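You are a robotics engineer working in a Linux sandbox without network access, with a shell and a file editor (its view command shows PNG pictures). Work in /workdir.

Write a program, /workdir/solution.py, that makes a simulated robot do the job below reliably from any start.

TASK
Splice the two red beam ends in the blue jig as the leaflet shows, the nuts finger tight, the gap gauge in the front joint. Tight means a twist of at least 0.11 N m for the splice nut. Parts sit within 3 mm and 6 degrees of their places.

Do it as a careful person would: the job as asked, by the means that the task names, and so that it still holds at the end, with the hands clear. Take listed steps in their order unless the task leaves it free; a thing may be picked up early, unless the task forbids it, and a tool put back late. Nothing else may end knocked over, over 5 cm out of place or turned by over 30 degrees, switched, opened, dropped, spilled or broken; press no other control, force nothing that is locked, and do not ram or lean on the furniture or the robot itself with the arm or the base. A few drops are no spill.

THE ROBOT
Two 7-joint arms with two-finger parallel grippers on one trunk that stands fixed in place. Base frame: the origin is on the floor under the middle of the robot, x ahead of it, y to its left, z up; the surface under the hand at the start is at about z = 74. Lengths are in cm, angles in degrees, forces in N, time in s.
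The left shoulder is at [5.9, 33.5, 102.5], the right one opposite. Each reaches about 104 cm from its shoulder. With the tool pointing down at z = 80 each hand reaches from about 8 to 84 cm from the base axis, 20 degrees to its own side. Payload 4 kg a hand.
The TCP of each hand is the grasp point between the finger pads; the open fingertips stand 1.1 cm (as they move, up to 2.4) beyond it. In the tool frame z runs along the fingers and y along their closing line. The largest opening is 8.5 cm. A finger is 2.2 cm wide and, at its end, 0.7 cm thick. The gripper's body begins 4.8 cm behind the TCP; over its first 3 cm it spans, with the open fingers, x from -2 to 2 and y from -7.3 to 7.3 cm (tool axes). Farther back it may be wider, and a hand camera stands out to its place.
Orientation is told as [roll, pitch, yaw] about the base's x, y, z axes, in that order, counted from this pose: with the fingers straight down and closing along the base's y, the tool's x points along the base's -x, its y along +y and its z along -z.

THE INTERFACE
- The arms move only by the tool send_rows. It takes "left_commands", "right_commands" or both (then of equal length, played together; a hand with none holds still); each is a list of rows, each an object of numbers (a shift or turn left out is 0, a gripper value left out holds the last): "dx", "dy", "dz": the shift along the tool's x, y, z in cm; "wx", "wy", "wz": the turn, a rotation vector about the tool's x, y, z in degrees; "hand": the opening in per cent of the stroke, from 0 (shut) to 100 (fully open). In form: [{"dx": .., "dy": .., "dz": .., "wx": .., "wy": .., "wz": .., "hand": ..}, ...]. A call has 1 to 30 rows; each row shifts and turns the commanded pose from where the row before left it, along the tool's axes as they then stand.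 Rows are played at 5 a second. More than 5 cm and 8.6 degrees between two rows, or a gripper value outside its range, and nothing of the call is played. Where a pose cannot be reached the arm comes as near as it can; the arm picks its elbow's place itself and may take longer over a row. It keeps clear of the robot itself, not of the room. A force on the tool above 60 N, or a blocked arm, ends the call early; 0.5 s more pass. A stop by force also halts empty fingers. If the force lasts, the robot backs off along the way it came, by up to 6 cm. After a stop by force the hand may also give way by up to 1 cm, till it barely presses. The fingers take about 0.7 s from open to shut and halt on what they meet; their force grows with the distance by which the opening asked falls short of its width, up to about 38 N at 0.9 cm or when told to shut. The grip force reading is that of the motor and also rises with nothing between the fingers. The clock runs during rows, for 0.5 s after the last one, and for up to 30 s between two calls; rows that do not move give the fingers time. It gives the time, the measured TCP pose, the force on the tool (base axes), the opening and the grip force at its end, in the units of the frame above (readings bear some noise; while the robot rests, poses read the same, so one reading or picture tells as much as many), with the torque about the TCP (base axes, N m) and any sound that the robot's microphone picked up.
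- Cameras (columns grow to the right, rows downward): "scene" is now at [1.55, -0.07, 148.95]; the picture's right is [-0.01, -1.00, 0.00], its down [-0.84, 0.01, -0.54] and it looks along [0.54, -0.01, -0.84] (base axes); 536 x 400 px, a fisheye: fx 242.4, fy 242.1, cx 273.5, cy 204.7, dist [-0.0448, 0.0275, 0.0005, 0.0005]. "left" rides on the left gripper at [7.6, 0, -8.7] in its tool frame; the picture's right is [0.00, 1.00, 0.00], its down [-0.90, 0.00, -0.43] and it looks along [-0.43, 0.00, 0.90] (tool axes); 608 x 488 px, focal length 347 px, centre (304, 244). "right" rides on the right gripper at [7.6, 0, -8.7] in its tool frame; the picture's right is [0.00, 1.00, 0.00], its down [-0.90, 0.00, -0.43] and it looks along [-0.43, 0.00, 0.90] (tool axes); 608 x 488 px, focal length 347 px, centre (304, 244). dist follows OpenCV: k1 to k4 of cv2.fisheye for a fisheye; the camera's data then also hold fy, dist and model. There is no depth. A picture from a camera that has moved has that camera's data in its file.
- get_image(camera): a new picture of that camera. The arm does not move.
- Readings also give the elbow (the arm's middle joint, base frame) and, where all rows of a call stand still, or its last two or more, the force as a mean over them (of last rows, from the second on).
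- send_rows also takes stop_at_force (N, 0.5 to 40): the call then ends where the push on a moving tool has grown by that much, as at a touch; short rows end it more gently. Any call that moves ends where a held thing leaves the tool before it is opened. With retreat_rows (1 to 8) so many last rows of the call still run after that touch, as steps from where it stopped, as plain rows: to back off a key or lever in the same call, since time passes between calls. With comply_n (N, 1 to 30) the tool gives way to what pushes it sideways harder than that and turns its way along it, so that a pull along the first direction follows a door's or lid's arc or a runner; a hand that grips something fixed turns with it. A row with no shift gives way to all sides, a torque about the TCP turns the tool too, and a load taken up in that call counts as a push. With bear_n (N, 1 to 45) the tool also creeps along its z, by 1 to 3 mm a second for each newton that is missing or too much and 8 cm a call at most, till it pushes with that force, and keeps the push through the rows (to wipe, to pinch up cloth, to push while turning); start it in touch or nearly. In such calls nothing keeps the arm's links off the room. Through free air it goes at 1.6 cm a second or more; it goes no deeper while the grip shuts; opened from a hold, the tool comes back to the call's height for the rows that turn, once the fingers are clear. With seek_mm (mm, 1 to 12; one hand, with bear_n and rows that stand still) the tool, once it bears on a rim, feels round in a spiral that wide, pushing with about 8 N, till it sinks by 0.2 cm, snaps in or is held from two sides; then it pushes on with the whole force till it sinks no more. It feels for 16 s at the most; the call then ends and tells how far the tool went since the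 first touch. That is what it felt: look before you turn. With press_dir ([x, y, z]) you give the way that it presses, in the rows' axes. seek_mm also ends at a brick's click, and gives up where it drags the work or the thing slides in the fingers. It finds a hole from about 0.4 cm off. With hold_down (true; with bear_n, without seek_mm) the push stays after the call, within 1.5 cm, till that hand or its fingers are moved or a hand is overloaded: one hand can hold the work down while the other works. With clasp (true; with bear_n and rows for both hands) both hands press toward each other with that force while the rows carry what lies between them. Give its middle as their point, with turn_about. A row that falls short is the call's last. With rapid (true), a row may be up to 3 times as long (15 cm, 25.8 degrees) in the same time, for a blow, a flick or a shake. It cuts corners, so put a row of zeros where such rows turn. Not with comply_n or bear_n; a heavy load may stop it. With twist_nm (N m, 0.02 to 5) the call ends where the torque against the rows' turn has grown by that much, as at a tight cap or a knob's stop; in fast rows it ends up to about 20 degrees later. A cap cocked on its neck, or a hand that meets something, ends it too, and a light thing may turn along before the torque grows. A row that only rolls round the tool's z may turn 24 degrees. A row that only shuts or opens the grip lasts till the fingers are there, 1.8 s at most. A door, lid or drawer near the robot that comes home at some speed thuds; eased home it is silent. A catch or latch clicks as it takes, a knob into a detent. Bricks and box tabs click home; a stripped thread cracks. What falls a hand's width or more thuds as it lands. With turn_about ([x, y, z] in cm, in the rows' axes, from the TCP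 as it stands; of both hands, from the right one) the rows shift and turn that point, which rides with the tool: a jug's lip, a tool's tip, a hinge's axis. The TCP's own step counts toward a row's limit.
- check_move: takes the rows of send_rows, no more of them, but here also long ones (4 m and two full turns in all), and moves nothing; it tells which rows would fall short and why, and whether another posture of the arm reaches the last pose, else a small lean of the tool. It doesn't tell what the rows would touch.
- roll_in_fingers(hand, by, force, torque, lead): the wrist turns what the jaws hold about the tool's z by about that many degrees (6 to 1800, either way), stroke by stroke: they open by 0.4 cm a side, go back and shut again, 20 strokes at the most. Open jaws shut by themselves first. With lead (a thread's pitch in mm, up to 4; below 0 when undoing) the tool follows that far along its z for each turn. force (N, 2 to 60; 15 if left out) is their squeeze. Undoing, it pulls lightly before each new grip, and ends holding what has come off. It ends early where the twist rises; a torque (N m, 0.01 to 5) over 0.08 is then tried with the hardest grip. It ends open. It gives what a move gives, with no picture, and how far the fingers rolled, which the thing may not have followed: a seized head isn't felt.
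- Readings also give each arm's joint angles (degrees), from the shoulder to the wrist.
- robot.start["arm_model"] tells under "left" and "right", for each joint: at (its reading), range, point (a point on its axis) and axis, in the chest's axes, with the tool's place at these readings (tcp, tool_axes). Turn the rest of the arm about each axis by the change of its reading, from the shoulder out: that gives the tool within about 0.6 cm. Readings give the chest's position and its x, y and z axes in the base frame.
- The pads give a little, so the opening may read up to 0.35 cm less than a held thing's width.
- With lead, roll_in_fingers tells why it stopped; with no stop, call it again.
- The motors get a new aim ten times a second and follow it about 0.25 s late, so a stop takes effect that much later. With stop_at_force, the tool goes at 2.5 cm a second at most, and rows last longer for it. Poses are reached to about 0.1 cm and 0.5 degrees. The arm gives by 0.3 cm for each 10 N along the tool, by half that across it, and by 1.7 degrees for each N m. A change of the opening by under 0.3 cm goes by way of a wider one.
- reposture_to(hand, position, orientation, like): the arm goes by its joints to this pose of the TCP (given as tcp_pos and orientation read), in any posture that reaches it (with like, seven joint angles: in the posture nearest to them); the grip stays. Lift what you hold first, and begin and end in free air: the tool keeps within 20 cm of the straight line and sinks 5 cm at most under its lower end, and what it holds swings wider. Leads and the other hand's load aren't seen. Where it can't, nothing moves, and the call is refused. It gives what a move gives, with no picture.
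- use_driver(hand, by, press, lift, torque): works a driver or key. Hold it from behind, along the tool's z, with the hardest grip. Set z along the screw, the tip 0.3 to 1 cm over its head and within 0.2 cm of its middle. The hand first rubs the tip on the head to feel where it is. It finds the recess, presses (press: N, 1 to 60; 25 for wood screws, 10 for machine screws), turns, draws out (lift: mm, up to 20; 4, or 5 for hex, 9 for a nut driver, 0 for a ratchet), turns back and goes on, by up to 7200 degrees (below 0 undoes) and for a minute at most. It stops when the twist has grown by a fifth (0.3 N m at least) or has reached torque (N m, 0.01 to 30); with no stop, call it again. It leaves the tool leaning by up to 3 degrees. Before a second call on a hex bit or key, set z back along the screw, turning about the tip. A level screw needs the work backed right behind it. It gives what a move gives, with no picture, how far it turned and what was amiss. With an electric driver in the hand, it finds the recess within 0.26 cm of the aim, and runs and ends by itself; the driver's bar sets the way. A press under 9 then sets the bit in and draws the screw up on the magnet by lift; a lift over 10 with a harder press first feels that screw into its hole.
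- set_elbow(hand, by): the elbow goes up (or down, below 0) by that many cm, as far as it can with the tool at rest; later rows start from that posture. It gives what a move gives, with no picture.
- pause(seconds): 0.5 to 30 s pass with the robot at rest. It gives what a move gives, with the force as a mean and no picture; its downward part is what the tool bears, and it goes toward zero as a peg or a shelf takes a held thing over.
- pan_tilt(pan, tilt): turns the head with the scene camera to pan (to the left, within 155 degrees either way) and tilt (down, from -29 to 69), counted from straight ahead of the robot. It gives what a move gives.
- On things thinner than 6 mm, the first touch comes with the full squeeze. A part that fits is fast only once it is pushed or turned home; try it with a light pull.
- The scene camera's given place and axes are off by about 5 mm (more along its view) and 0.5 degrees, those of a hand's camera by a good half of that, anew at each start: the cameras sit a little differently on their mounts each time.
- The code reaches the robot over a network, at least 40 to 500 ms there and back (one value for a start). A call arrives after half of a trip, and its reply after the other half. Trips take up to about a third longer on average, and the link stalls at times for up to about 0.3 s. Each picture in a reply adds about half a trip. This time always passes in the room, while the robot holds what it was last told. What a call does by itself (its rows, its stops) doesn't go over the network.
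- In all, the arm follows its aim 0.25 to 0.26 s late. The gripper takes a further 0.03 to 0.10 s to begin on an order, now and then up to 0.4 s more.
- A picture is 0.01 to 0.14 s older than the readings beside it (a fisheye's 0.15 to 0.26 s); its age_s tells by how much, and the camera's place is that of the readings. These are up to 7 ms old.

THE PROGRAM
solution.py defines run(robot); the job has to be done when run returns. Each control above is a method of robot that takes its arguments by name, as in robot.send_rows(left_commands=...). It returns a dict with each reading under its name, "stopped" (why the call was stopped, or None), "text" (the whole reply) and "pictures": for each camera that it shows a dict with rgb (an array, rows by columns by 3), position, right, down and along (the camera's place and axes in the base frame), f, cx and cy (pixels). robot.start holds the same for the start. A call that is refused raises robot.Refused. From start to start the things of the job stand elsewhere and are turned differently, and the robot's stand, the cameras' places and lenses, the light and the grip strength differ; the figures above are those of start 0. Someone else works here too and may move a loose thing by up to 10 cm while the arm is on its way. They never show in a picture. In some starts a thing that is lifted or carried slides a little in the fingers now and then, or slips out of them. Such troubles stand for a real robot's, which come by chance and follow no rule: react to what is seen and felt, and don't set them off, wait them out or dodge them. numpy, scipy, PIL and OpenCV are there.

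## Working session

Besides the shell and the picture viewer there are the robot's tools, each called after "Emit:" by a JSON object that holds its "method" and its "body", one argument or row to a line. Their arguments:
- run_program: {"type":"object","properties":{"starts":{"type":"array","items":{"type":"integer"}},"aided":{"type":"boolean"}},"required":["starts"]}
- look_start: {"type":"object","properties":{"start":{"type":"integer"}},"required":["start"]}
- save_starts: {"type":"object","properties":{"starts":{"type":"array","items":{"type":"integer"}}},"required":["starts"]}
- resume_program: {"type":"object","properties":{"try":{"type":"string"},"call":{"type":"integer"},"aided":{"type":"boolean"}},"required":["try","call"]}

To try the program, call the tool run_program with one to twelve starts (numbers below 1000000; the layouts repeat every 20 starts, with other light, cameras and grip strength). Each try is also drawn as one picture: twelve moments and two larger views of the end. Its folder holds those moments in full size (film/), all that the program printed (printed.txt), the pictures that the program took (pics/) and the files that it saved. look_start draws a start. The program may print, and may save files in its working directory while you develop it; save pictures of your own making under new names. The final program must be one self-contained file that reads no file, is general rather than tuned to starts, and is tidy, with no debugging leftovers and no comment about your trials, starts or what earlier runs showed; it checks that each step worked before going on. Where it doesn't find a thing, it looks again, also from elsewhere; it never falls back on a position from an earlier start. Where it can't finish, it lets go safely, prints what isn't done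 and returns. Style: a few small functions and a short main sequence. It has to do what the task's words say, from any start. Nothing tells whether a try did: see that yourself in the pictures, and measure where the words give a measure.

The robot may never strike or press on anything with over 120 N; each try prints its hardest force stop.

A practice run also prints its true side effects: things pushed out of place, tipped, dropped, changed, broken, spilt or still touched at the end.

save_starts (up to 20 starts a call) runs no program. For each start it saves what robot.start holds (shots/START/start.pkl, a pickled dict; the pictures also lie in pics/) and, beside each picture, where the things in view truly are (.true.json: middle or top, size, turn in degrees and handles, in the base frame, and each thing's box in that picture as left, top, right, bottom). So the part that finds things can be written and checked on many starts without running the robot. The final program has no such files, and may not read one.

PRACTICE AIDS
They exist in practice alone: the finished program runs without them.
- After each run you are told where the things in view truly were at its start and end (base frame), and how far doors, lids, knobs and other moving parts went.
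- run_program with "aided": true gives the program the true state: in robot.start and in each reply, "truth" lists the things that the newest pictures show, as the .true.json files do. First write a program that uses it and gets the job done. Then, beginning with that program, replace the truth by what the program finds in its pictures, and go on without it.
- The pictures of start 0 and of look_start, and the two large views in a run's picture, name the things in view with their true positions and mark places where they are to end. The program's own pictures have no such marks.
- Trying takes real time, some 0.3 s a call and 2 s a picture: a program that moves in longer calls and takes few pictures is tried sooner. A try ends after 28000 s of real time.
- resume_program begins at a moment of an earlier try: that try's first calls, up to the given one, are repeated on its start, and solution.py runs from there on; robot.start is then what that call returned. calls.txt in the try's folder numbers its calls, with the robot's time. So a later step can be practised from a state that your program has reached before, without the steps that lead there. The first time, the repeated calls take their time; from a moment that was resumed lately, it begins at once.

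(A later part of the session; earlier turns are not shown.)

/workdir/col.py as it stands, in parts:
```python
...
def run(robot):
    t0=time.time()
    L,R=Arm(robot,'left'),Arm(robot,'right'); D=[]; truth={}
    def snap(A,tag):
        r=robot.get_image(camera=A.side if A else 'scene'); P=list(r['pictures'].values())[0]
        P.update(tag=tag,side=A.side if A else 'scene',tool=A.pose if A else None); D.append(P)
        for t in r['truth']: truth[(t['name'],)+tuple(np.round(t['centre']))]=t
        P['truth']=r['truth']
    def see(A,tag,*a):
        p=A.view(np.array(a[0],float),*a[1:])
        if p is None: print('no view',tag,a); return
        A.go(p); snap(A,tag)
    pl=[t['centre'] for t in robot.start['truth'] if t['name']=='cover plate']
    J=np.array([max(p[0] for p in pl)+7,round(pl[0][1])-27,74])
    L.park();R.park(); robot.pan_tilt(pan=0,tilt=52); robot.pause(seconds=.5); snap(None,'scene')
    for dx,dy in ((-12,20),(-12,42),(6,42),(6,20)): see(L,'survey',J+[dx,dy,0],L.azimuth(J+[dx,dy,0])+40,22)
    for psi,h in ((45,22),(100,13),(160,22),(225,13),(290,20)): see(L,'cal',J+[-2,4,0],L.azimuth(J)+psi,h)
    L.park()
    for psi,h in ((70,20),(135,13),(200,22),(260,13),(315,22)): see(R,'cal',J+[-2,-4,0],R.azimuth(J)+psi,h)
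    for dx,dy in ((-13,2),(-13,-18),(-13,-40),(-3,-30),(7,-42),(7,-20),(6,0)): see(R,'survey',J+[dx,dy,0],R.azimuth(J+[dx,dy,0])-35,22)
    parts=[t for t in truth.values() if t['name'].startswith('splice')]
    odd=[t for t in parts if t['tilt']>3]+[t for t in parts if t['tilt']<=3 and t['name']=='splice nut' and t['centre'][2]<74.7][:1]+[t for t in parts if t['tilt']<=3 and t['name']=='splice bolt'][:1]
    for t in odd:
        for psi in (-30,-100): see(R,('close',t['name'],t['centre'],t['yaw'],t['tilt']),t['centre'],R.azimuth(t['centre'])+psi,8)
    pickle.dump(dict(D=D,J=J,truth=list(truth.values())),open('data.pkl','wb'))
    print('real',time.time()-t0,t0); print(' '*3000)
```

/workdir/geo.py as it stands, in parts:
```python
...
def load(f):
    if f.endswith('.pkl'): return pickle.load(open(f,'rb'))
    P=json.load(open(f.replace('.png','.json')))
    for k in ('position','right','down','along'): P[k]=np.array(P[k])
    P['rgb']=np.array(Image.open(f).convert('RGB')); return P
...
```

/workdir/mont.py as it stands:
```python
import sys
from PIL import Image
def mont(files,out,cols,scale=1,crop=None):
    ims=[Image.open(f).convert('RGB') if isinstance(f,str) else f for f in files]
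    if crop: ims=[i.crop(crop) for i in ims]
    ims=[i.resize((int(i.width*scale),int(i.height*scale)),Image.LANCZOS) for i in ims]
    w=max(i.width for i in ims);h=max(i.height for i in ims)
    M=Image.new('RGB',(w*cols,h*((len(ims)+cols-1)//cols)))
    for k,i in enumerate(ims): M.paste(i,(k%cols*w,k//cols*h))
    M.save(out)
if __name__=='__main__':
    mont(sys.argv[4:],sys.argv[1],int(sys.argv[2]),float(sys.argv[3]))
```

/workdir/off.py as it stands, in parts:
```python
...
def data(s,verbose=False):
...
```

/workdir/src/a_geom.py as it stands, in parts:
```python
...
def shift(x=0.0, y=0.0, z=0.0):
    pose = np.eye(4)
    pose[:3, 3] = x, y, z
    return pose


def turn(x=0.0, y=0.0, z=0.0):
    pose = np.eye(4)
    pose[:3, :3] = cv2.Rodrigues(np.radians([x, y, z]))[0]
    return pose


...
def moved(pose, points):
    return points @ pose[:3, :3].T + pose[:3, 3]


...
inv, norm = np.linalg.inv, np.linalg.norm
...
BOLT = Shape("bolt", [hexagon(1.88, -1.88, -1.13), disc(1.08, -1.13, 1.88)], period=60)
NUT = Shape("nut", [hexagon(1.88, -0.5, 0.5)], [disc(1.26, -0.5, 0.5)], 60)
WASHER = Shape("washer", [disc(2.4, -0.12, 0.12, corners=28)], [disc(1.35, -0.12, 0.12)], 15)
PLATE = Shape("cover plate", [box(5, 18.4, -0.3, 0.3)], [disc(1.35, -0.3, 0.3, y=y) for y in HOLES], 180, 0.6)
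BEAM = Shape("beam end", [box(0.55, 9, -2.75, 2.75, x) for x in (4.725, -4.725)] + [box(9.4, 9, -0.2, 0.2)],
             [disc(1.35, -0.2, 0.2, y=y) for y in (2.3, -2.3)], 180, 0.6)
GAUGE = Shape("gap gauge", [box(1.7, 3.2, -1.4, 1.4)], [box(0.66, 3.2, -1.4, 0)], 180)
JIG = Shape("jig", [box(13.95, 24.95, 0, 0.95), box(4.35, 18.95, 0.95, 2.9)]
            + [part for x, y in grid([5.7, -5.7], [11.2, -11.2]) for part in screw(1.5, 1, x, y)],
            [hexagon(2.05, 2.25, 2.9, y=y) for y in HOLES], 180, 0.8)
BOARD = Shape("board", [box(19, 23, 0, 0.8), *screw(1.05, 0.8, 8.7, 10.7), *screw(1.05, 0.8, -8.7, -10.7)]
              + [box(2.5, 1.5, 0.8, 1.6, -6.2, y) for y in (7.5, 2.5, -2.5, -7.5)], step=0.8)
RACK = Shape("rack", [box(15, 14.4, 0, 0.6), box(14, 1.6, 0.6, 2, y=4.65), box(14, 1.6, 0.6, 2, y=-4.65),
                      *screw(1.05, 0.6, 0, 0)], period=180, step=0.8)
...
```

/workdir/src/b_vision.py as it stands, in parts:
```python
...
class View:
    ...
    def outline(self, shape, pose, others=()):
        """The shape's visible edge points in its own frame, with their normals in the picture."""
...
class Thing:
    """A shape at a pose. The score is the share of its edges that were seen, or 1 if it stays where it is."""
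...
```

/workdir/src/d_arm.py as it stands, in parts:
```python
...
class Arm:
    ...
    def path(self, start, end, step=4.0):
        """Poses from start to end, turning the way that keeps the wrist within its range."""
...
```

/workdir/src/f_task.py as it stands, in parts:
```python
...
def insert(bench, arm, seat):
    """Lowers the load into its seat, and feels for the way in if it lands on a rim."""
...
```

```bash
cd /workdir && cat src/e_bench.py src/f_task.py; cat dev.py build.py
```

```text
# ---------------------------------------------------------------- what is where

class Bench:
    """The arms and all that is known to be on the table: fixed things stay, loose ones may be moved."""

    def __init__(self, robot):
        self.robot, self.arms = robot, [Arm(robot, "left"), Arm(robot, "right")]
        self.arm, self.jig, self.fixed, self.loose = None, None, [], []

    def things(self, but=None):
        return self.fixed + [thing for thing in self.loose if thing is not but and thing.score > LIKELY]

    def use(self, arm):
        """Makes room for an arm by sending the other one to rest."""
        if self.arm and self.arm is not arm:
            self.arm.travel(self.arm.rest, self.things())
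            self.arm.park()
        self.arm = arm
        return arm

    def nearest_arm(self, spot):
        return min(self.arms, key=lambda arm: norm(arm.shoulder - spot) - 6 * (arm is self.arm))

    def find_jig(self):
        """Finds the jig, and measures on it how each camera sits on its hand."""
        for arm in self.arms:
            arm.park()
        for pan, tilt in ((0, 52), (15, 45), (-15, 60)):
            self.robot.pan_tilt(pan=pan, tilt=tilt)
            self.robot.pause(seconds=0.5)
            rough = spot_jig(self.robot.get_image(camera="scene")["pictures"]["scene"])
            if rough is not None and all(self.calibrate(self.use(arm), rough) for arm in self.arms):
                return
        raise Trouble("the jig is not to be seen")

    def calibrate(self, arm, rough):
        self.fixed = [Thing(LEAFLET, rough @ shift(10, y) @ turn(y=-63)) for y in (-15, 15)]
        views = []
        for x, y, roll, height in ((0, 0, -130, 22), (-4, -9, -85, 13), (2, -9, -30, 20),
                                   (-2, 0, 30, 12), (2, 9, 90, 20), (-4, 9, 140, 13)):
            views += arm.look_from(rough[:3, 3] + [x, y * arm.sign, 0], roll, height, self.fixed)
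        guess = search(JIG, [rough @ turn(z=yaw) for yaw in range(-8, 9, 2)], views, around(5, 0.4), 3)[0]
        arm.mount, jig = fit_mount(views, arm.mount, fit(JIG, guess, views, LEVEL, (8, 6, 5)).pose)
        self.jig = jig.pose
        self.fixed.append(Thing(JIG, jig.pose))
        return jig.score > LIKELY

    def survey(self, roll=140, height=19):
        """Looks over the whole table."""
        views = []
        for arm in sorted(self.arms, key=lambda arm: arm is not self.arm):
            self.use(arm).grip(8.5)
            for x, y in ((-12, 6), (-12, 19), (-12, 32), (-12, 45), (7, 45), (7, 32), (7, 19), (7, 6)):
                views += arm.look_from(self.jig[:3, 3] + [x, y * arm.sign, 0], roll, height, self.things())
        if not self.loose:
            self.fixed = [thing for thing in self.fixed if thing.shape is not LEAFLET] + find_leaflet(views, self.jig)
        self.update(views, area(self.jig, (-22, 28), (-55, 55)))

    def inspect(self, spot):
        """Looks closely at a spot and its surroundings, from three sides."""
        arm = self.use(self.nearest_arm(spot))
        arm.grip(8.5)
        way = np.sign(arm.posture(arm.pose)[2])
        views = [view for roll in (140, 75, 10) for view in arm.look_from(spot, way * roll, 11, self.things())]
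        self.update(views, area(shift(*spot), (max(-12, self.jig[0, 3] - 22.5 - spot[0]), 12), (-12, 12)))

    def update(self, views, cells):
        """Checks the loose things on the cells against the pictures, and adds what is new there."""
        kept = []
        for thing in self.loose:
            near = nearest_views(views, thing.pose[:3, 3], 3)
            if len(near) < 2 or norm(cells - thing.pose[:2, 3], axis=2).min() > CELL:
                kept.append(thing)
            else:
                again = refit(thing, near, self.things(but=thing))
                kept += [again] * (again.score > max(SURE, 0.8 * thing.score))
        found = find_things(views, cells, self.fixed + [thing for thing in kept if thing.score > LIKELY])
        self.fixed += [thing for thing in found if thing.shape in (BOARD, RACK)]
        self.loose = kept + [thing for thing in found if thing not in self.fixed]

    def find(self, shape):
        """A loose part of this shape, as seen from close by just now."""
        for roll in (None, 95, -120):
            if roll:
                self.survey(roll, 16)
            seen = []
            for _ in range(5):
                hints = [thing for thing in self.loose if all(apart(thing.pose, pose) > 4 for pose in seen)
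                         and (thing.shape is shape or shape in SMALL and thing.score < SURE)]
                if not hints:
                    break
                seen.append(max(hints, key=lambda thing: thing.score + 0.1 * (thing.shape is shape)).pose)
                self.inspect(seen[-1][:3, 3])
                part = best(thing for thing in self.loose if thing.shape is shape and apart(thing.pose, seen[-1]) < 4)
                if part and part.score > LIKELY:
                    return part
        raise Trouble(f"no {shape.name} is to be seen")


# ---------------------------------------------------------------- planning a grip

# For each part: its width between the pads, how much wider the jaws open, the fingertips' height over its
# middle, the headings of the grip, the leans of the hand, and how deep it sinks into its seat.
Handling = namedtuple("Handling", "width spare tips headings leans depth")
HANDLING = {
    BOLT: Handling(1.2, 1.4, -0.75, range(0, 360, 15), [0], 0.65),
    PLATE: Handling(5.0, 0.9, -0.25, [90, 270], [0, 8, -8, 14, -14], 3.0),
    BEAM: Handling(0.6, 1.6, 0.45, [90, 270], [0, 8, -8, 16, -16, 24, -24], 2.4),
    WASHER: Handling(2.4, 0.7, -0.1, range(0, 360, 15), [0], 1.4),
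    NUT: Handling(1.9, 0.9, -0.25, range(0, 360, 60), [0], 1.15),
    GAUGE: Handling(1.7, 1.2, -0.3, [90, 270], [0, 10, -10], 1.4),
}
Plan = namedtuple("Plan", "cost arm grip goal")


def square_grips(shape):
    """The ways to hold a part for fitting it: poses of the tool in the part's frame, each with its cost."""
    how = HANDLING[shape]
    return [(abs(lean), shift(x, 0, how.tips + 1.1 * abs(np.sin(np.radians(lean)))) @ turn(z=heading) @ turn(y=lean)
             @ DOWN @ shift(z=-finger_reach(how.width)))
            for lean in how.leans for heading in how.headings for x in ([4.725, -4.725] if shape is BEAM else [0])]


def slanted_grips(part):
    """The ways to get hold of a small part that lies askew or is hard to reach."""
    upright, grips = tilt_of(part.pose) < 1, []
    spot = moved(part.pose, np.array([0, 0, 0.5 if part.shape is BOLT else 0]))
    across = np.degrees(np.arctan2(part.pose[1, 2], part.pose[0, 2]))
    headings = yaw_of(part.pose) + np.array(HANDLING[part.shape].headings) if upright else (across, across + 180)
    for heading, lean, aside, deep in grid(headings, range(-60, 61, 12), [0] if upright else [-0.7, 0, 0.7], [0.6, 0.35, 0.15]):
        tool = (shift(*spot) @ turn(z=heading) @ turn(y=lean) @ DOWN
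                @ shift(aside, 0, deep - finger_reach(HANDLING[part.shape].width)))
        grip = inv(part.pose) @ tool
        slant = 180 - tilt_of(grip)
        corners = moved(grip, finger_points(1.2, 1)[:15])
        if slant < 63 and (part.shape is not BOLT or corners[:, 2].min() > -0.95):
            grips.append((max(abs(lean), slant) / 4 + 25 * (0.6 - deep) + 3 * abs(aside), grip))
    return grips


def choose(bench, part, grips, goals):
    """The arm, the grip and the one of the goals that leave the most room at the least cost."""
    how, things, plans = HANDLING[part.shape], bench.things(but=part), []
    for arm in bench.arms:
        for cost, grip in grips:
            tool = part.pose @ grip
            if arm.reaches(tool) and arm.reaches(shift(z=5) @ tool):
                room = arm.room(things, [shift(z=z) @ tool for z in (0.25, 2, 4)], how.width + how.spare)
                cost += 3 * (arm is not bench.arm) - 60 * min(room, 0.4) - 3 * min(room, 1.5) + arm.strain(tool)
                plans += [Plan(cost, arm, grip, None)] * int(room > 0.12)
    for plan in sorted(plans, key=lambda plan: plan.cost):
        for goal in goals(plan.arm, plan.grip):
            if plan.arm.reaches(goal @ plan.grip) and plan.arm.reaches(shift(z=5) @ goal @ plan.grip):
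                return plan._replace(goal=goal)
    return None


def plan_fitting(bench, part, seat):
    """How one arm can take a part straight to its seat, if it can."""
    def goals(arm, grip):
        return sorted((seat @ turn(z=angle) for angle in range(0, 360, part.shape.period)),
                      key=lambda goal: arm.strain(goal @ grip))
    lies_well = tilt_of(part.pose) < (1 if part.shape in SMALL else 45)
    return choose(bench, part, square_grips(part.shape), goals) if lies_well else None


def free_places(bench, arm, part, grip):
    """Upright poses for a part on the bare table in front of the jig, where both arms can get at it."""
    things, how = bench.things(but=part), HANDLING[part.shape]
    spots = [shift(*bench.jig[:3, 3]) @ shift(x, y, part.shape.foot(turn())) for x, y in grid([-11, -13.5, -16], range(-12, 13, 3))]
    spots.sort(key=lambda spot: -min([6] + [thing.distance(spot[:3, 3]) for thing in things]) + abs(spot[1, 3]) / 30)
    for spot in spots[:4]:
        for goal in sorted((spot @ turn(z=angle) for angle in range(0, 360, 20)), key=lambda goal: arm.strain(goal @ grip)):
            if arm.reaches(goal @ grip) and arm.room(things, [shift(z=1) @ goal @ grip], how.width + how.spare) > 0.3:
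                yield goal


def plan_moving(bench, part):
    """How a part can be stood upright in a better place."""
    grips = square_grips(part.shape) if tilt_of(part.pose) < 1 or part.shape is not NUT else []
    grips += slanted_grips(part) if part.shape.size < 3 else []
    return choose(bench, part, grips, lambda arm, grip: free_places(bench, arm, part, grip))


# ---------------------------------------------------------------- handling parts

def pick(bench, arm, part, grip):
    """Takes a part with a grip, after a last look from right above it."""
    how = HANDLING[part.shape]
    bench.use(arm).grip(8.5)
    arm.travel(shift(z=5) @ part.pose @ grip, bench.things())
    seen = fit(part.shape, part.pose, [arm.look()], LEVEL, others=screens(bench.things(but=part), part.pose[:3, 3]))
    log("last look", (seen.pose - part.pose)[:3, 3], yaw_of(seen.pose) - yaw_of(part.pose), seen.score)
    if seen.score < 0.5 * part.score or apart(seen.pose, part.pose) > 0.4:
        raise Trouble(f"the {part.shape.name} is no longer there")
    arm.grip(how.width + how.spare)
    tool = seen.pose @ grip
    if arm.creep(shift(z=0.6) @ tool, 0.5, 5):
        raise Trouble(f"the fingers met something above the {part.shape.name}")
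    arm.settle(shift(z=0.6) @ tool)
    met = arm.creep(shift(z=-0.4 if part.shape is WASHER else 0) @ tool, 0.12, 3.5)
    log("down", met, (arm.pose - tool)[:3, 3], rotvec(inv(tool) @ arm.pose))
    arm.grip(0)
    log("gripped", arm.width, arm.force)
    if not -0.3 < arm.width - how.width < 0.4:
        raise Trouble(f"the fingers missed the {part.shape.name}")
    arm.load = Thing(part.shape, shift(y=-(inv(arm.pose) @ tool)[1, 3]) @ inv(arm.pose) @ seen.pose)
    bench.loose.remove(part)
    arm.rise(5)


def check_load(arm):
    """Looks whether the load has slid in the fingers, and takes note of where it is now."""
    view, shape, held = arm.look(), arm.load.shape, arm.load.pose
    keep(arm, view)
    view.pose = inv(arm.pose) @ view.pose
    kept = fit(shape, held, [view], PINCHED * (20 if shape.size < 3 else 1), (3, 2, 2))
    swung = [shift(z=2) @ turn(y=angle) @ shift(z=-2) @ held for angle in range(-24, 25, 4)]
    offsets = grid(np.arange(-1.5, 1.55, 0.1), [0], np.arange(-0.3, 1.55, 0.1))
    slid = best(fit(shape, pose, [view], PINCHED, (3, 2, 2)) for pose in search(shape, swung, [view], offsets, 1.3, 3))
    log("in hand", arm.width, "kept", (kept.pose - held)[:3, 3], rotvec(kept.pose @ inv(held)), kept.score,
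        "slid", (slid.pose - held)[:3, 3], rotvec(slid.pose @ inv(held)), slid.score)
    arm.load.pose = slid.pose if slid.score > max(kept.score + 0.1, 0.25) else kept.pose


def release(arm):
    how, arm.load = HANDLING[arm.load.shape], None
    arm.grip(how.width + how.spare)
    arm.rise(5)


def set_down(bench, arm, goal):
    """Stands the load on the table."""
    shape, tool = arm.load.shape, goal @ inv(arm.load.pose)
    arm.travel(shift(z=5) @ tool, bench.things())
    check_load(arm)
    tool = goal @ inv(arm.load.pose)
    if not arm.creep(shift(z=1.5) @ tool, 0.5, 5):
        arm.creep(shift(z=-1) @ tool, 0.12, 3)
    log("set down", (arm.pose - tool)[:3, 3])
    release(arm)
    bench.loose.append(Thing(shape, goal, 0.9))


def insert(bench, arm, seat):
    """Lowers the load into its seat, and feels for the way in if it lands on a rim."""
    shape = arm.load.shape
    how = HANDLING[shape]
    arm.travel(shift(z=how.depth + 2.5) @ seat @ inv(arm.load.pose), bench.things())
    for attempt in range(3):
        check_load(arm)
        home = seat @ inv(arm.load.pose)
        above = shift(z=how.depth + 0.35) @ home
        if not arm.creep(above, 0.4, 5):
            arm.settle(above)
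            arm.creep(shift(z=-0.5) @ home, 0.12, 4)
        log("touch", (arm.pose - home)[:3, 3], rotvec(inv(home) @ arm.pose), arm.force)
        slack = {WASHER: 0.7, NUT: 1.1}.get(shape, 0.3)
        if arm.pose[2, 3] - home[2, 3] > slack and attempt:
            arm.send([{}] * 3, bear_n=8, seek_mm=3)
            log("seek", (arm.pose - home)[:3, 3], arm.force)
            arm.creep(placed(arm.pose, [*arm.pose[:2, 3], home[2, 3] - 0.5]), 0.12, 4)
            log("touch", (arm.pose - home)[:3, 3], arm.force)
        if arm.pose[2, 3] - home[2, 3] < slack:
            return
        arm.rise(above[2, 3] + 1 - arm.pose[2, 3])
    raise Trouble(f"the {shape.name} does not go into its place")


def tighten(arm, seat):
    home, arm.load = seat @ inv(arm.load.pose), None
    for _ in range(4):
        reply = arm.call("roll_in_fingers", by=1800, force=15, torque=0.16, lead=1.75)
        log("roll", reply["text"].split("\n")[-3:], (arm.pose - home)[:3, 3])
        if reply["stopped"]:
            break
    arm.rise(5)


def confirm(bench, arm, shape, seat):
    """Looks whether the part sits in its seat."""
    arm.grip(8.5)
    way = np.sign(arm.posture(arm.pose)[2])
    views = [arm.look()] + arm.look_from(seat[:3, 3], arm.posture(arm.pose)[2] - 70 * way, 9, bench.things())
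    seen = fit(shape, seat, views, others=[thing for thing in bench.fixed if apart(thing.pose, seat) < 10])
    log("placed", (seen.pose - seat)[:3, 3], rotvec(seen.pose @ inv(seat)), seen.score)
    keep(arm, views[-1], Thing(shape, seat))
    bench.fixed.append(Thing(shape, seat))


def let_go(bench, arm):
    """Frees a hand after a mishap: what it holds is stood on the table, and it rises clear."""
    if arm.load:
        arm.rise(4)
        goal = next(free_places(bench, arm, arm.load, inv(arm.load.pose)), None)
        set_down(bench, arm, goal)
    else:
        arm.grip(min(arm.width + 1, 8.5))
        arm.rise(max(0, TABLE + 13 - arm.pose[2, 3]))


def install(bench, shape, seat):
    """Brings one part of this shape into its seat."""
    for _ in range(8):
        try:
            part = bench.find(shape)
            fitting = plan_fitting(bench, part, bench.jig @ seat)
            plan = fitting or plan_moving(bench, part)
            log("FOUND", shape.name, part.pose[:3, 3], yaw_of(part.pose), tilt_of(part.pose), part.score,
                "fit" if fitting else "MOVE", plan and (plan.arm.side, round(plan.cost), round(180 - tilt_of(part.pose @ plan.grip)), round(180 - tilt_of(plan.grip))))
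            if not plan:
                raise Trouble(f"there is no way to take hold of the {shape.name}")
            pick(bench, plan.arm, part, plan.grip)
            if not fitting:
                set_down(bench, plan.arm, plan.goal)
                continue
            insert(bench, plan.arm, plan.goal)
            tighten(plan.arm, plan.goal) if shape is NUT else release(plan.arm)
            return confirm(bench, plan.arm, shape, plan.goal)
        except Trouble as trouble:
            log("TROUBLE", trouble, bench.arm.pose[:3, 3])
            let_go(bench, bench.arm)
            bench.inspect(np.r_[bench.arm.pose[:2, 3], TABLE + 2])
    raise Trouble("gave up")


# The leaflet's steps: each part with its seat in the jig's frame.
STEPS = ([(BOLT, shift(0, y, 4.13)) for y in HOLES] + [(PLATE, shift(0, 0, 3.3))]
         + [(BEAM, shift(0, y, 3.8)) for y in (-4.75, 4.75)] + [(PLATE, shift(0, 0, 4.3))]
         + [(WASHER, shift(0, y, 4.73)) for y in HOLES] + [(NUT, shift(0, y, 5.35)) for y in HOLES]
         + [(GAUGE, shift(-4.72, 0, 6.55))])


# ================= DEV
import pickle,glob,time,traceback,sys
np.set_printoptions(suppress=True,precision=2,linewidth=200)
SHAPES={s.name:s for s in (BOLT,NUT,WASHER,PLATE,BEAM,GAUGE,JIG,BOARD,RACK,LEAFLET)}
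class G: n=0; t=0; last=None; truth=[]; pic=None; k=0
def log(*a):
    s=' '.join('%.2f'%x if isinstance(x,(float,np.floating)) else str(x) for x in a)
    open('log.txt','a').write(f'[{G.n} {G.t:.0f}s] {s}\n')
class Proxy:
    def __init__(s,r): s.r=r; s.start=r.start; s.Refused=r.Refused
    def __getattr__(s,name):
        def call(**k):
            rep=getattr(s.r,name)(**k); G.n+=1; G.t=rep.get('time',G.t); G.last=rep
            if name=='get_image': G.truth=rep.get('truth',[]); G.pic=list(rep['pictures'].values())[0]
            open('replies.txt','a').write(f'## {G.n} {name} {({a:(b if "commands" not in a else (len(b),b[0])) for a,b in k.items()})}\n{rep["text"] if name!="get_image" else ""}\n')
            if rep.get('stopped') and 'stop_at_force' not in k: log('  stopped:',rep['stopped'])
            return rep
        return call
def pack(T): return [(t.shape.name,t.pose,t.score) for t in T]
def unpack(T): return [Thing(SHAPES[n],p,s) for n,p,s in T]
_look=Arm.look
def look(arm):
    v=_look(arm); v.n=G.n
    P=dict(G.pic); P['rgb']=cv2.imencode('.png',P['rgb'])[1]
    pickle.dump(dict(P=P,side=arm.side,mount=arm.mount,pose=arm.pose,width=arm.width,truth=G.truth,by=[f.name for f in traceback.extract_stack()[-6:-1]],
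        load=pack([arm.load] if arm.load else []),fixed=pack(G.b.fixed),loose=pack(G.b.loose)),open(f'v{G.n:04d}.pkl','wb'))
    return v
Arm.look=look
def keep(arm,view,thing=None):
    pose=thing.pose if thing else arm.pose@arm.load.pose; sh=(thing or arm.load).shape
    for T in G.truth:
        if sh.name in T['name'] and norm(pose[:3,3]-T['centre'])<2: log('   truth-believed',T['centre']-pose[:3,3],'yaw',float(wrap(T['yaw']+90-yaw_of(pose),sh.period)),'tilt',T['tilt'])
def save(b,step):
    pickle.dump(dict(n=G.n,step=step,jig=b.jig,fixed=pack(b.fixed),loose=pack(b.loose),arm=b.arms.index(b.arm),
        arms=[dict(mount=a.mount,pose=a.pose,width=a.width) for a in b.arms],start=b.robot.start),open(f'state{step}.pkl','wb'))
    log('=== STATE',step,'call',G.n)
def run(robot):
    robot=Proxy(robot); first=0
    try:
        if RESUME:
            S=pickle.load(open(glob.glob(f'/workdir/runs/{RESUME[0]}/state{RESUME[1]}.pkl')[0],'rb')); robot.start=S['start']
            G.b=b=Bench(robot); G.n=S['n']; first=S['step']; b.jig=S['jig']; b.fixed=unpack(S['fixed']); b.loose=unpack(S['loose']); b.arm=b.arms[S['arm']]
            for a,d in zip(b.arms,S['arms']): a.__dict__.update(d)
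        else:
            G.b=b=Bench(robot); b.find_jig(); b.survey()
            log('jig',b.jig[:2,3],yaw_of(b.jig),[(a.mount[:3,3],rotvec(a.mount)) for a in b.arms])
            log(' '.join(f'{t.shape.name[:4]}{t.score*100:.0f}' for t in b.fixed+b.loose if t.score>.25))
            save(b,0)
        for i in range(first,LAST):
            install(b,*STEPS[i]); save(b,i+1)
        log('END')
    except Exception:
        log(traceback.format_exc())
import sys,glob
src=''.join(open(f).read() for f in sorted(glob.glob('/workdir/src/*.py')))
if sys.argv[1]!='final':
    src+=open('/workdir/dev.py').read()+f'\nLAST={int(sys.argv[1])}\nRESUME={tuple(sys.argv[2:4])!r}\n'
    if len(sys.argv)>4: src+=open(sys.argv[4]).read()
compile(src,'s','exec'); open('/workdir/solution.py','w').write(src); print(src.count('\n'),'lines')
```

```bash
cd /workdir && cat off.py show.py sec.sh t9.py; ls runs shots; python - <<'E'
import json,glob
f=sorted(glob.glob('shots/0/pics/*.true.json'))[0]
d=json.load(open(f)); print(f); print(json.dumps(d)[:1500])
E
```

```text
import glob,pickle,time,sys
for f in sorted(f[4:-3] for f in glob.glob('src/*.py')):
    try: exec(open(f'src/{f}.py').read())
    except FileNotFoundError: pass
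from mont import *
from types import SimpleNamespace as NS
np.set_printoptions(suppress=True,precision=2,linewidth=200)
def data(s,verbose=False):
    d=pickle.load(open(glob.glob(f'runs/00[67]_start{s}/data.pkl')[0],'rb')); M={}
    for side in ('left','right'):
        V=[View(P,NS(bias=np.eye(4),mount=np.eye(4),pose=P['tool'],width=8.5)) for P in d['D'] if P['side']==side and (P['tag']=='cal' or P['tag']=='survey' and norm(P['tool'][:2,3]-d['J'][:2])<24)]
        t=time.time();M[side],jig=fit_mount(V,shift(*d['J']))
        if verbose: print(s,side,M[side][:3,3],rotvec(M[side]),jig.pose[:3,3],'%.2f %.2f'%(yaw_of(jig.pose),jig.score),'%.1fs'%(time.time()-t))
    d['jig']=jig; d['V']=[]
    for P in d['D'][1:]:
        v=View(P,NS(bias=np.eye(4),mount=M[P['side']],pose=P['tool'],width=8.5)); v.tag=P['tag']; v.side=P['side']; d['V'].append(v)
    return d
def draw(v,things,sc=3,crop=None,mask=False,gamma=1):
    im=cv2.resize((255*(v.rgb/255)**gamma).astype('uint8'),None,fx=sc,fy=sc,interpolation=cv2.INTER_CUBIC)
    if mask: cv2.drawContours(im,[c*sc for c in cv2.findContours(v.free.astype('uint8'),cv2.RETR_LIST,cv2.CHAIN_APPROX_SIMPLE)[0]],-1,(255,0,255),1)
    for t in things:
        p,n=v.outline(t.shape,t.pose)
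        for u in v.project(moved(t.pose,p)): cv2.circle(im,tuple(np.round((u+.5)*sc-.5).astype(int)),1,(0,255,0),-1)
    im=Image.fromarray(im)
    if crop:
        c=v.project(things[0].pose[:3,3])*sc; im=im.crop((int(c[0])-crop*sc,int(c[1])-crop*sc,int(c[0])+crop*sc,int(c[1])+crop*sc))
    return im
STARTS=[1,3,4,8,12,13,15,16,17,18,19]
# show.py run n[:crop[:scale]] ...   draws saved views with load / fixed things
from off import *
SHAPES={s.name:s for s in (BOLT,NUT,WASHER,PLATE,BEAM,GAUGE,JIG,BOARD,RACK,LEAFLET)}
def unpack(T): return [Thing(SHAPES[n],p,s) for n,p,s in T]
def loadview(f):
    d=pickle.load(open(f,'rb')); d['P']['rgb']=cv2.imdecode(d['P']['rgb'],1)
    v=View(d['P'],NS(**d)); v.d=NS(**d); v.fixed=unpack(d['fixed']); v.loose=unpack(d['loose']); v.n=int(f[-8:-4])
    v.load=[Thing(t.shape,d['pose']@t.pose) for t in unpack(d['load'])]
    return v
def rv(run,n): return loadview(glob.glob(f'runs/{run}*/v{int(n):04d}.pkl' if '_' not in run else f'runs/{run.replace("_","_start")}/v{int(n):04d}.pkl')[0])
if __name__=='__main__':
    ims=[]; mode=sys.argv[2]
    for n in sys.argv[3:]:
        v=rv(sys.argv[1],n); T=(v.load if 'l' in mode else [])+([t for t in v.fixed+v.loose if t.shape is not LEAFLET and t.score>.3] if 'a' in mode else [])
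        if 'h' in mode: ims.append(draw(v,T,3,gamma=.7).crop((224*3,215*3,384*3,345*3)))
        else: ims.append(draw(v,T,2,gamma=.8).resize((520,417),Image.LANCZOS))
    mont(ims,'tmp/a.png',min(3,len(ims)))
#!/bin/bash
# sec.sh run from to
awk -v a=$2 -v b=$3 '{ if (match($0,/^\[[0-9]+ /)) n=substr($0,2,RLENGTH-2)+0; if (n>=a && n<=b) print }' runs/${1/_/_start}/log.txt | sed 's/ [0-9]*s\]/]/; s/  */ /g; s/\[ /[/g; s/\b0\.\([0-9]\)/.\1/g' | cut -c1-${4:-200}
from show import *
cv2.setNumThreads(1)
for run in sys.argv[1:]:
  for R in sorted(glob.glob(f'runs/{run}*')):
    S=pickle.load(open(R+'/state0.pkl','rb')); bias=np.zeros(3)
    print(R); prev=None; out=[]
    for f in sorted(glob.glob(R+'/v*.pkl')):
        d=pickle.load(open(f,'rb'))
        if d['load'] and not prev:
            v=loadview(f); t=v.load[0]; tool=d['pose']
            T=[x for x in d['truth'] if t.shape.name in x['name'] and norm(t.pose[:3,3]-x['centre'])<2]
            e=(T[0]['centre']+bias-t.pose[:3,3])@tool[:3,:3] if T else None
            v.pose=inv(tool)@v.pose; held=inv(tool)@t.pose
            p=search(t.shape,[held],[v],around(.5,.04),0.6)[0]; r=fit(t.shape,p,[v],LEVEL,(2,2))
            out.append(f"{v.n} {d['side'][0]} {t.shape.name[:3]} yaw{yaw_of(tool):.0f} T{e} V{(r.pose-held)[:2,3]} {r.score:.2f}".replace('0.','.').replace('  ',' '))
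        prev=d['load']
    for a in range(0,len(out),2): print('  '+' | '.join(out[a:a+2]))
runs:
002_start1
003_start0
004_start0
005_start0
006_start15
006_start17
006_start3
007_start1
007_start12
007_start13
007_start16
007_start18
007_start19
007_start4
007_start8
008_start0
009_start0
010_start0
011_start0
011_start17
011_start2
011_start4
012_start2
013_start17
013_start4

shots:
0
1
10
11
12
13
14
15
16
17
18
19
2
3
4
5
6
7
8
9
shots/0/pics/000_left.true.json
{"time_s": 0.0, "things": [{"name": "splice bolt", "centre": [56.4, -4.1, 76.9], "size": [1.9, 2.2, 3.8], "yaw": 151.0, "tilt": 0, "foot_top_z": [75.0, 78.8], "box": [96, 193, 128, 218]}, {"name": "splice washer", "centre": [55.8, -22.2, 74.9], "size": [2.4, 2.3, 0.2], "yaw": -76.0, "tilt": 0, "foot_top_z": [74.8, 75.0]}, {"name": "splice bolt", "centre": [41.8, -22.8, 75.9], "size": [1.9, 2.2, 3.8], "yaw": 109.0, "tilt": 0, "foot_top_z": [74.0, 77.8]}, {"name": "splice washer", "centre": [48.7, -26.0, 75.7], "size": [2.4, 2.3, 0.2], "yaw": -90.0, "tilt": 0, "foot_top_z": [75.6, 75.8]}, {"name": "splice bolt", "centre": [74.1, -26.6, 75.9], "size": [1.9, 2.2, 3.8], "yaw": 39.0, "tilt": 0, "foot_top_z": [74.0, 77.8]}, {"name": "splice washer", "centre": [55.2, -29.8, 74.9], "size": [2.4, 2.3, 0.2], "yaw": -60.0, "tilt": 0, "foot_top_z": [74.8, 75.0]}, {"name": "splice bolt", "centre": [56.9, -9.9, 76.9], "size": [1.9, 2.2, 3.8], "yaw": 75.0, "tilt": 0, "foot_top_z": [75.0, 78.8], "box": [42, 197, 77, 222]}, {"name": "splice washer", "centre": [48.7, -36.0, 75.7], "size": [2.4, 2.3, 0.2], "yaw": -90.0, "tilt": 0, "foot_top_z": [75.6, 75.8]}, {"name": "cover plate", "centre": [44.0, 27.0, 76.3], "size": [18.4, 5.0, 0.6], "yaw": -90.0, "tilt": 0, "foot_top_z": [76.0, 76.6], "box": [312, 49, 514, 108]}, {"name":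 "beam end", "centre": [71.0, 39.1, 76.7], "size": [9.0, 10.0, 5.5], "yaw": -65.0, "tilt": 0, "foot_top_z": [74.0, 79.5], "box": [426, 260, 534, 354]}, {"name": "cover plat
```

```bash
cd /workdir && grep -h "roll\|touch\|STATE" runs/011_2/log.txt | tail -32 | cut -c1-330; cat t8.py | head -50
```

```text
from show import *
cv2.setNumThreads(1)
cases={BOLT:[('009',(138,141,144,147),(41.87,-22.74,75.88),19),('009',(171,174,177,180),(56.47,-4.03,76.88),2),('009',(206,209,212,215),(74.19,-26.51,75.88),70),('009',(102,105,108,111),(56.95,-9.87,76.88),45)],
 WASHER:[('010',(373,376,379,382),(55.91,-22.19,74.92),0),('010',(409,412,415,418),(48.89,-35.97,75.72),0),('010',(445,448,451,454),(55.35,-29.78,74.92),0)],
 NUT:[('010',(479,482,485),(50.87,-41.21,74.5),-47),('010',(479,482,485),(59.8,-35.45,75.3),22),('010',(445,448,451,454),(60.2,-29.95,75.3),-8)]}
mk={BOLT:(lambda p:Shape('b',[hexagon(p[0],-1.88,p[1]),disc(p[2],p[1],p[3]),disc(p[4],p[3],p[5])],period=60),[1.88,-1.13,1.17,1.62,.98,1.88]),
 WASHER:(lambda p:Shape('w',[disc(p[0],-.12,p[2],corners=28)],[disc(p[1],-.12,p[2])],15),[2.4,1.3,.12]),
 NUT:(lambda p:Shape('n',[hexagon(p[0],-.5,p[2])],[disc(p[1],-.5,p[2])],60),[1.9,1.24,.5])}
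ims=[]
for sh,C in cases.items():
    C=[([rv(r,n) for n in ns],shift(*c)@turn(z=y)) for r,ns,c,y in C]
    f,p=mk[sh]; p=np.array(p)
    def sc(p): s=f(p); return np.mean([fit(s,P,V,LEVEL,(3,2,2)).score for V,P in C])
    b=sc(p); print(sh.name,b)
    for it in range(2):
        for i in range(len(p)):
            for d in (.02,-.02):
                while 1:
                    q=p.copy(); q[i]+=d; s=sc(q)
                    if s>b: b,p=s,q
                    else: break
    print(p,b)
    for V,P in C:
        t=fit(f(p),P,V,LEVEL); u=fit(f(p),t.pose,V); w=fit(f(p),t.pose,V[-1:]); print('  ',(u.pose-t.pose)[:3,3],'%.1f'%tilt_of(u.pose),(w.pose-t.pose)[:3,3])
    ims+=[draw(V[-1],[t],6,40),draw(V[0],[t],6,40)]
mont(ims,'tmp/a.png',3)grep: runs/011_2/log.txt: No such file or directory
```

```bash
cd /workdir && grep -h "roll\|touch\|STATE\|placed\|seek" runs/011_start2/log.txt | tail -36 | cut -c1-300; grep -n "roll_in" runs/011_start2/replies.txt | head -4; 
```

```text
[689 1196s] roll ['head pan, tilt: [0.1, 52.0]', 'fingers rolled: 810.0', 'strokes: 6'] [-0.03 -0.11  0.7 ]
[690 1266s] roll ['head pan, tilt: [0.1, 52.0]', 'fingers rolled: 900.0', 'strokes: 6'] [ 0.01 -0.16  0.38]
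[691 1315s] roll ['fingers rolled: 450.0', 'strokes: 5', 'stopped: the twist at the wrist rose to the torque asked for'] [-0.05 -0.14  0.2 ]
[698 1324s] placed [-0.02  0.   -0.21] [ -3.72  -1.82 -11.94] 0.46
[698 1324s] === STATE 13 call 698
[725 1370s] touch [-0.08 -0.01  1.04] [ 0.42 -0.11 -0.16] [-3.2 -0.2  0.4]
[726 1432s] roll ['head pan, tilt: [0.1, 52.0]', 'fingers rolled: 970.0', 'strokes: 6'] [-0.05 -0.04  0.65]
[727 1502s] roll ['head pan, tilt: [0.1, 52.0]', 'fingers rolled: 900.0', 'strokes: 6'] [-0.07 -0.07  0.25]
[728 1539s] roll ['fingers rolled: 296.0', 'strokes: 4', 'stopped: the twist at the wrist rose to the torque asked for'] [-0.09 -0.05  0.17]
[735 1548s] placed [-0.   -0.01 -0.13] [  0.07  -1.54 -12.75] 0.43
[735 1548s] === STATE 14 call 735
[762 1590s] touch [-0.05 -0.04  1.07] [ 0.02 -0.04 -0.15] [-2.3 -0.7  1. ]
[763 1653s] roll ['head pan, tilt: [0.1, 52.0]', 'fingers rolled: 980.0', 'strokes: 6'] [-0.11 -0.12  0.77]
[764 1723s] roll ['head pan, tilt: [0.1, 52.0]', 'fingers rolled: 900.0', 'strokes: 6'] [-0.1  -0.07  0.34]
[765 1760s] roll ['fingers rolled: 270.0', 'strokes: 4', 'stopped: the twist at the wrist rose to the torque asked for'] [-0.1  -0.09  0.29]
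[772 1769s] placed [-0.02 -0.01 -0.07] [ -1.9   -1.64 -13.99] 0.41
[772 1769s] === STATE 15 call 772
[797 1808s] touch [-0.05 -0.03  1.08] [0.13 0.18 0.  ] [-2.  -0.9  0.4]
[798 1871s] roll ['head pan, tilt: [0.1, 52.0]', 'fingers rolled: 990.0', 'strokes: 6'] [-0.1  -0.04  0.7 ]
[799 1941s] roll ['head pan, tilt: [0.1, 52.0]', 'fingers rolled: 900.0', 'strokes: 6'] [-0.15  0.04  0.35]
[800 1978s] roll ['fingers rolled: 270.0', 'strokes: 4', 'stopped: the twist at the wrist rose to the torque asked for'] [-0.13  0.    0.26]
[807 1987s] placed [-0.01 -0.01 -0.11] [ -0.43  -1.26 -15.15] 0.43
[807 1987s] === STATE 16 call 807
[839 2040s] touch [-0.01 -0.07  1.13] [-0.11 -0.24  0.16] [0.7 0.5 0.7]
[844 2047s] touch [ 0.   -0.11  1.15] [-0.11  0.15 -0.34] [ 1.  -0.3  1. ]
[845 2057s] seek [-0.1  -0.07  1.05] [1.6 0.3 1.4]
[846 2058s] touch [-0.09 -0.07  1.05] [ 1.5 -0.1  2. ]
[852 2066s] touch [ 0.   -0.15  1.15] [ 0.01 -0.06  0.2 ] [ 0.2 -0.2  0.4]
[853 2084s] seek [-0.04 -0.23  1.02] [0.9 3.2 6. ]
[854 2085s] touch [-0.02 -0.21  1.05] [ 0.8 -0.2  0.2]
[897 2157s] touch [ 0.02 -0.07  1.18] [ 0.   -0.15  0.07] [ 0.2 -1.8  0.7]
[902 2164s] touch [-0.02 -0.05  1.14] [-0.03 -0.03  0.07] [ 1.1 -1.   1.3]
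[903 2171s] seek [-0.03  0.13  0.44] [ 2.   0.3 -1.9]
[904 2173s] touch [-0.02  0.14  0.22] [ 2.1 -1.9 -0.9]
[912 2183s] placed [0.   0.07 0.  ] [0.   0.26 4.12] 0.62
[912 2183s] === STATE 17 call 912
12817:## 689 roll_in_fingers {'hand': 'left', 'by': 1800, 'force': 15, 'torque': 0.16, 'lead': 1.75}
12842:## 690 roll_in_fingers {'hand': 'left', 'by': 1800, 'force': 15, 'torque': 0.16, 'lead': 1.75}
12867:## 691 roll_in_fingers {'hand': 'left', 'by': 1800, 'force': 15, 'torque': 0.16, 'lead': 1.75}
13521:## 726 roll_in_fingers {'hand': 'right', 'by': 1800, 'force': 15, 'torque': 0.16, 'lead': 1.75}
```

```bash
cd /workdir && python - <<'E'
import json,glob,numpy as np
for s in range(20):
    T={}
    for f in sorted(glob.glob(f'shots/{s}/pics/*.true.json')):
        for t in json.load(open(f))['things']: T[(t['name'],tuple(t['centre']))]=t
    T=list(T.values())
    J=[t for t in T if 'jig' in t['name']]
    from collections import Counter
    print(s,dict(Counter(t['name'].split()[-1] for t in T)), J and (J[0]['centre'],J[0]['yaw']))
print([t for t in T if t['name'].split()[-1] not in('bolt','nut','washer')])
E
```

```text
0 {'bolt': 4, 'washer': 4, 'plate': 2, 'end': 2, 'gauge': 1, 'nut': 3} []
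1 {'washer': 4, 'bolt': 3, 'plate': 2, 'end': 2, 'gauge': 1, 'nut': 4} []
2 {'bolt': 4, 'washer': 4, 'plate': 2, 'end': 2, 'gauge': 1, 'nut': 3} []
3 {'bolt': 4, 'washer': 4, 'plate': 2, 'end': 2, 'gauge': 1, 'nut': 3} []
4 {'washer': 4, 'bolt': 3, 'plate': 2, 'end': 2, 'gauge': 1, 'nut': 4} []
5 {'bolt': 4, 'washer': 4, 'plate': 2, 'end': 2, 'gauge': 1, 'nut': 3} []
6 {'bolt': 4, 'washer': 4, 'plate': 2, 'end': 2, 'gauge': 1, 'nut': 3} []
7 {'bolt': 4, 'washer': 4, 'plate': 2, 'end': 2, 'gauge': 1, 'nut': 3} []
8 {'bolt': 4, 'washer': 4, 'plate': 2, 'end': 2, 'gauge': 1, 'nut': 3} []
9 {'bolt': 4, 'washer': 4, 'plate': 2, 'end': 2, 'gauge': 1, 'nut': 3} []
10 {'bolt': 4, 'washer': 4, 'plate': 2, 'end': 2, 'gauge': 1, 'nut': 3} []
11 {'bolt': 4, 'washer': 4, 'plate': 2, 'end': 2, 'gauge': 1, 'nut': 3} []
12 {'bolt': 4, 'washer': 4, 'plate': 2, 'end': 2, 'gauge': 1, 'nut': 3} []
13 {'bolt': 4, 'washer': 4, 'plate': 2, 'end': 2, 'gauge': 1, 'nut': 3} []
14 {'bolt': 3, 'washer': 4, 'plate': 2, 'end': 2, 'gauge': 1, 'nut': 4} []
15 {'bolt': 4, 'washer': 4, 'plate': 2, 'end': 2, 'gauge': 1, 'nut': 3} []
16 {'bolt': 4, 'washer': 4, 'plate': 2, 'end': 2, 'gauge': 1, 'nut': 3} []
17 {'bolt': 4, 'washer': 4, 'plate': 2, 'end': 2, 'gauge': 1, 'nut': 3} []
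18 {'bolt': 4, 'washer': 4, 'plate': 2, 'end': 2, 'gauge': 1, 'nut': 3} []
19 {'bolt': 4, 'washer': 4, 'plate': 2, 'end': 2, 'gauge': 1, 'nut': 3} []
[{'name': 'cover plate', 'centre': [49.0, 17.0, 76.3], 'size': [18.4, 5.0, 0.6], 'yaw': -90.0, 'tilt': 0, 'foot_top_z': [76.0, 76.6], 'box': [205, 270, 256, 285]}, {'name': 'beam end', 'centre': [62.8, 35.7, 76.7], 'size': [9.0, 10.0, 5.5], 'yaw': -138.0, 'tilt': 0, 'foot_top_z': [74.0, 79.5], 'box': [175, 229, 209, 263]}, {'name': 'cover plate', 'centre': [58.0, 17.0, 76.3], 'size': [18.4, 5.0, 0.6], 'yaw': -90.0, 'tilt': 0, 'foot_top_z': [76.0, 76.6], 'box': [210, 251, 258, 265]}, {'name': 'beam end', 'centre': [75.6, 20.2, 76.7], 'size': [9.0, 10.0, 5.5], 'yaw': 109.0, 'tilt': 0, 'foot_top_z': [74.0, 79.5], 'box': [221, 212, 245, 240]}, {'name': 'gap gauge', 'centre': [46.8, -16.3, 75.4], 'size': [3.2, 1.7, 2.8], 'yaw': -26.0, 'tilt': 0, 'foot_top_z': [74.0, 76.8], 'box': [318, 280, 326, 292]}]
```

```bash
cd /workdir && cat > lay.py <<'E'
from off import *
import json
def truth(s):
    T={}
    def add(L):
        for t in L:
            if not any(n==t['name'] and norm(np.subtract(c,t['centre']))<.7 for n,c in T): T[(t['name'],tuple(t['centre']))]=t
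    for f in sorted(glob.glob(f'shots/{s}/pics/*.true.json')): add(json.load(open(f))['things'])
    for f in glob.glob(f'runs/00[67]_start{s}/data.pkl'):
        d=pickle.load(open(f,'rb'))
        for P in d['D']: add(P.get('truth',[]))
    return list(T.values())
if __name__=='__main__':
    import matplotlib; 
E
python -c "import matplotlib" ; python - <<'E'
import sys; sys.path.insert(0,'/workdir')
import os; os.chdir('/workdir')
from off import *
d=pickle.load(open('runs/007_start1/data.pkl','rb')); print(d.keys(), d['D'][3].keys())
E
ls runs/011_start2 | grep -v "^v0\|^state"
```

```text
dict_keys(['D', 'J', 'truth']) dict_keys(['position', 'right', 'down', 'along', 'f', 'cx', 'cy', 'age_s', 'rgb', 'tag', 'side', 'tool', 'truth'])
calls.txt
film
film.png
log.txt
pics
printed.txt
replies.txt
solution.pyTraceback (most recent call last):
  File "<string>", line 1, in <module>
    import matplotlib
ModuleNotFoundError: No module named 'matplotlib'
```

```bash
cd /workdir && cat > lay.py <<'E'
from off import *
import json
def truth(s):
    T={}
    def add(L):
        for t in L:
            if not any(n==t['name'] and norm(np.subtract(c,t['centre']))<.7 for n,c in T): T[(t['name'],tuple(t['centre']))]=t
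    for f in sorted(glob.glob(f'shots/{s}/pics/*.true.json')): add(json.load(open(f))['things'])
    for f in glob.glob(f'runs/00[67]_start{s}/data.pkl'):
        d=pickle.load(open(f,'rb'))
        for P in d['D']: add(P.get('truth',[]))
    return list(T.values())
NAMES={'splice bolt':BOLT,'splice nut':NUT,'splice washer':WASHER,'cover plate':PLATE,'beam end':BEAM,'gap gauge':GAUGE}
def layout(s):
    T=truth(s); P=np.mean([t['centre'] for t in T if t['name']=='cover plate'],0); J=shift(P[0]+11.5,P[1]-27,74)
    fixed=[Thing(JIG,J),Thing(BOARD,J@shift(-5,-28.5)),Thing(RACK,J@shift(-11.5,27))]
    loose=[]
    for t in T:
        x=Thing(NAMES[t['name']],shift(*t['centre'])@turn(z=t['yaw']+90),.6); x.tilt=t['tilt']; loose.append(x)
    return J,fixed,loose
if __name__=='__main__':
    L={s:layout(s) for s in range(20)}
    pickle.dump({s:truth(s) for s in range(20)},open('tmp/truths.pkl','wb'))
    ims=[]
    for s,(J,fixed,loose) in L.items():
        im=np.full((250,500,3),255,'uint8')
        def px(p): q=p[...,:2]-J[:2,3]; return np.stack([250-q[...,1]*4.6,130-q[...,0]*4.6],-1).round().astype(np.int32)
        for t in fixed+loose:
            c={BOLT:(0,0,0),NUT:(0,160,0),WASHER:(0,0,255),BEAM:(255,0,0),GAUGE:(220,160,0)}.get(t.shape,(150,150,150))
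            for p in t.shape.solids: cv2.polylines(im,[px(moved(t.pose,np.c_[p.outline,0*p.outline[:,0]]))],True,c,2 if getattr(t,'tilt',0)>3 else 1)
        cv2.putText(im,str(s),(5,20),0,.7,(0,0,0)); cv2.rectangle(im,(0,0),(499,249),(0,0,0)); ims.append(Image.fromarray(im))
    mont(ims,'tmp/a.png',4)
E
export OMP_NUM_THREADS=1 OPENBLAS_NUM_THREADS=1; python lay.py
```

```text
Traceback (most recent call last):
  File "/workdir/lay.py", line 22, in <module>
    L={s:layout(s) for s in range(20)}
         ~~~~~~^^^
  File "/workdir/lay.py", line 19, in layout
    x=Thing(NAMES[t['name']],shift(*t['centre'])@turn(z=t['yaw']+90),.6); x.tilt=t['tilt']; loose.append(x)
            ~~~~~^^^^^^^^^^^
KeyError: 'leaflet'
```

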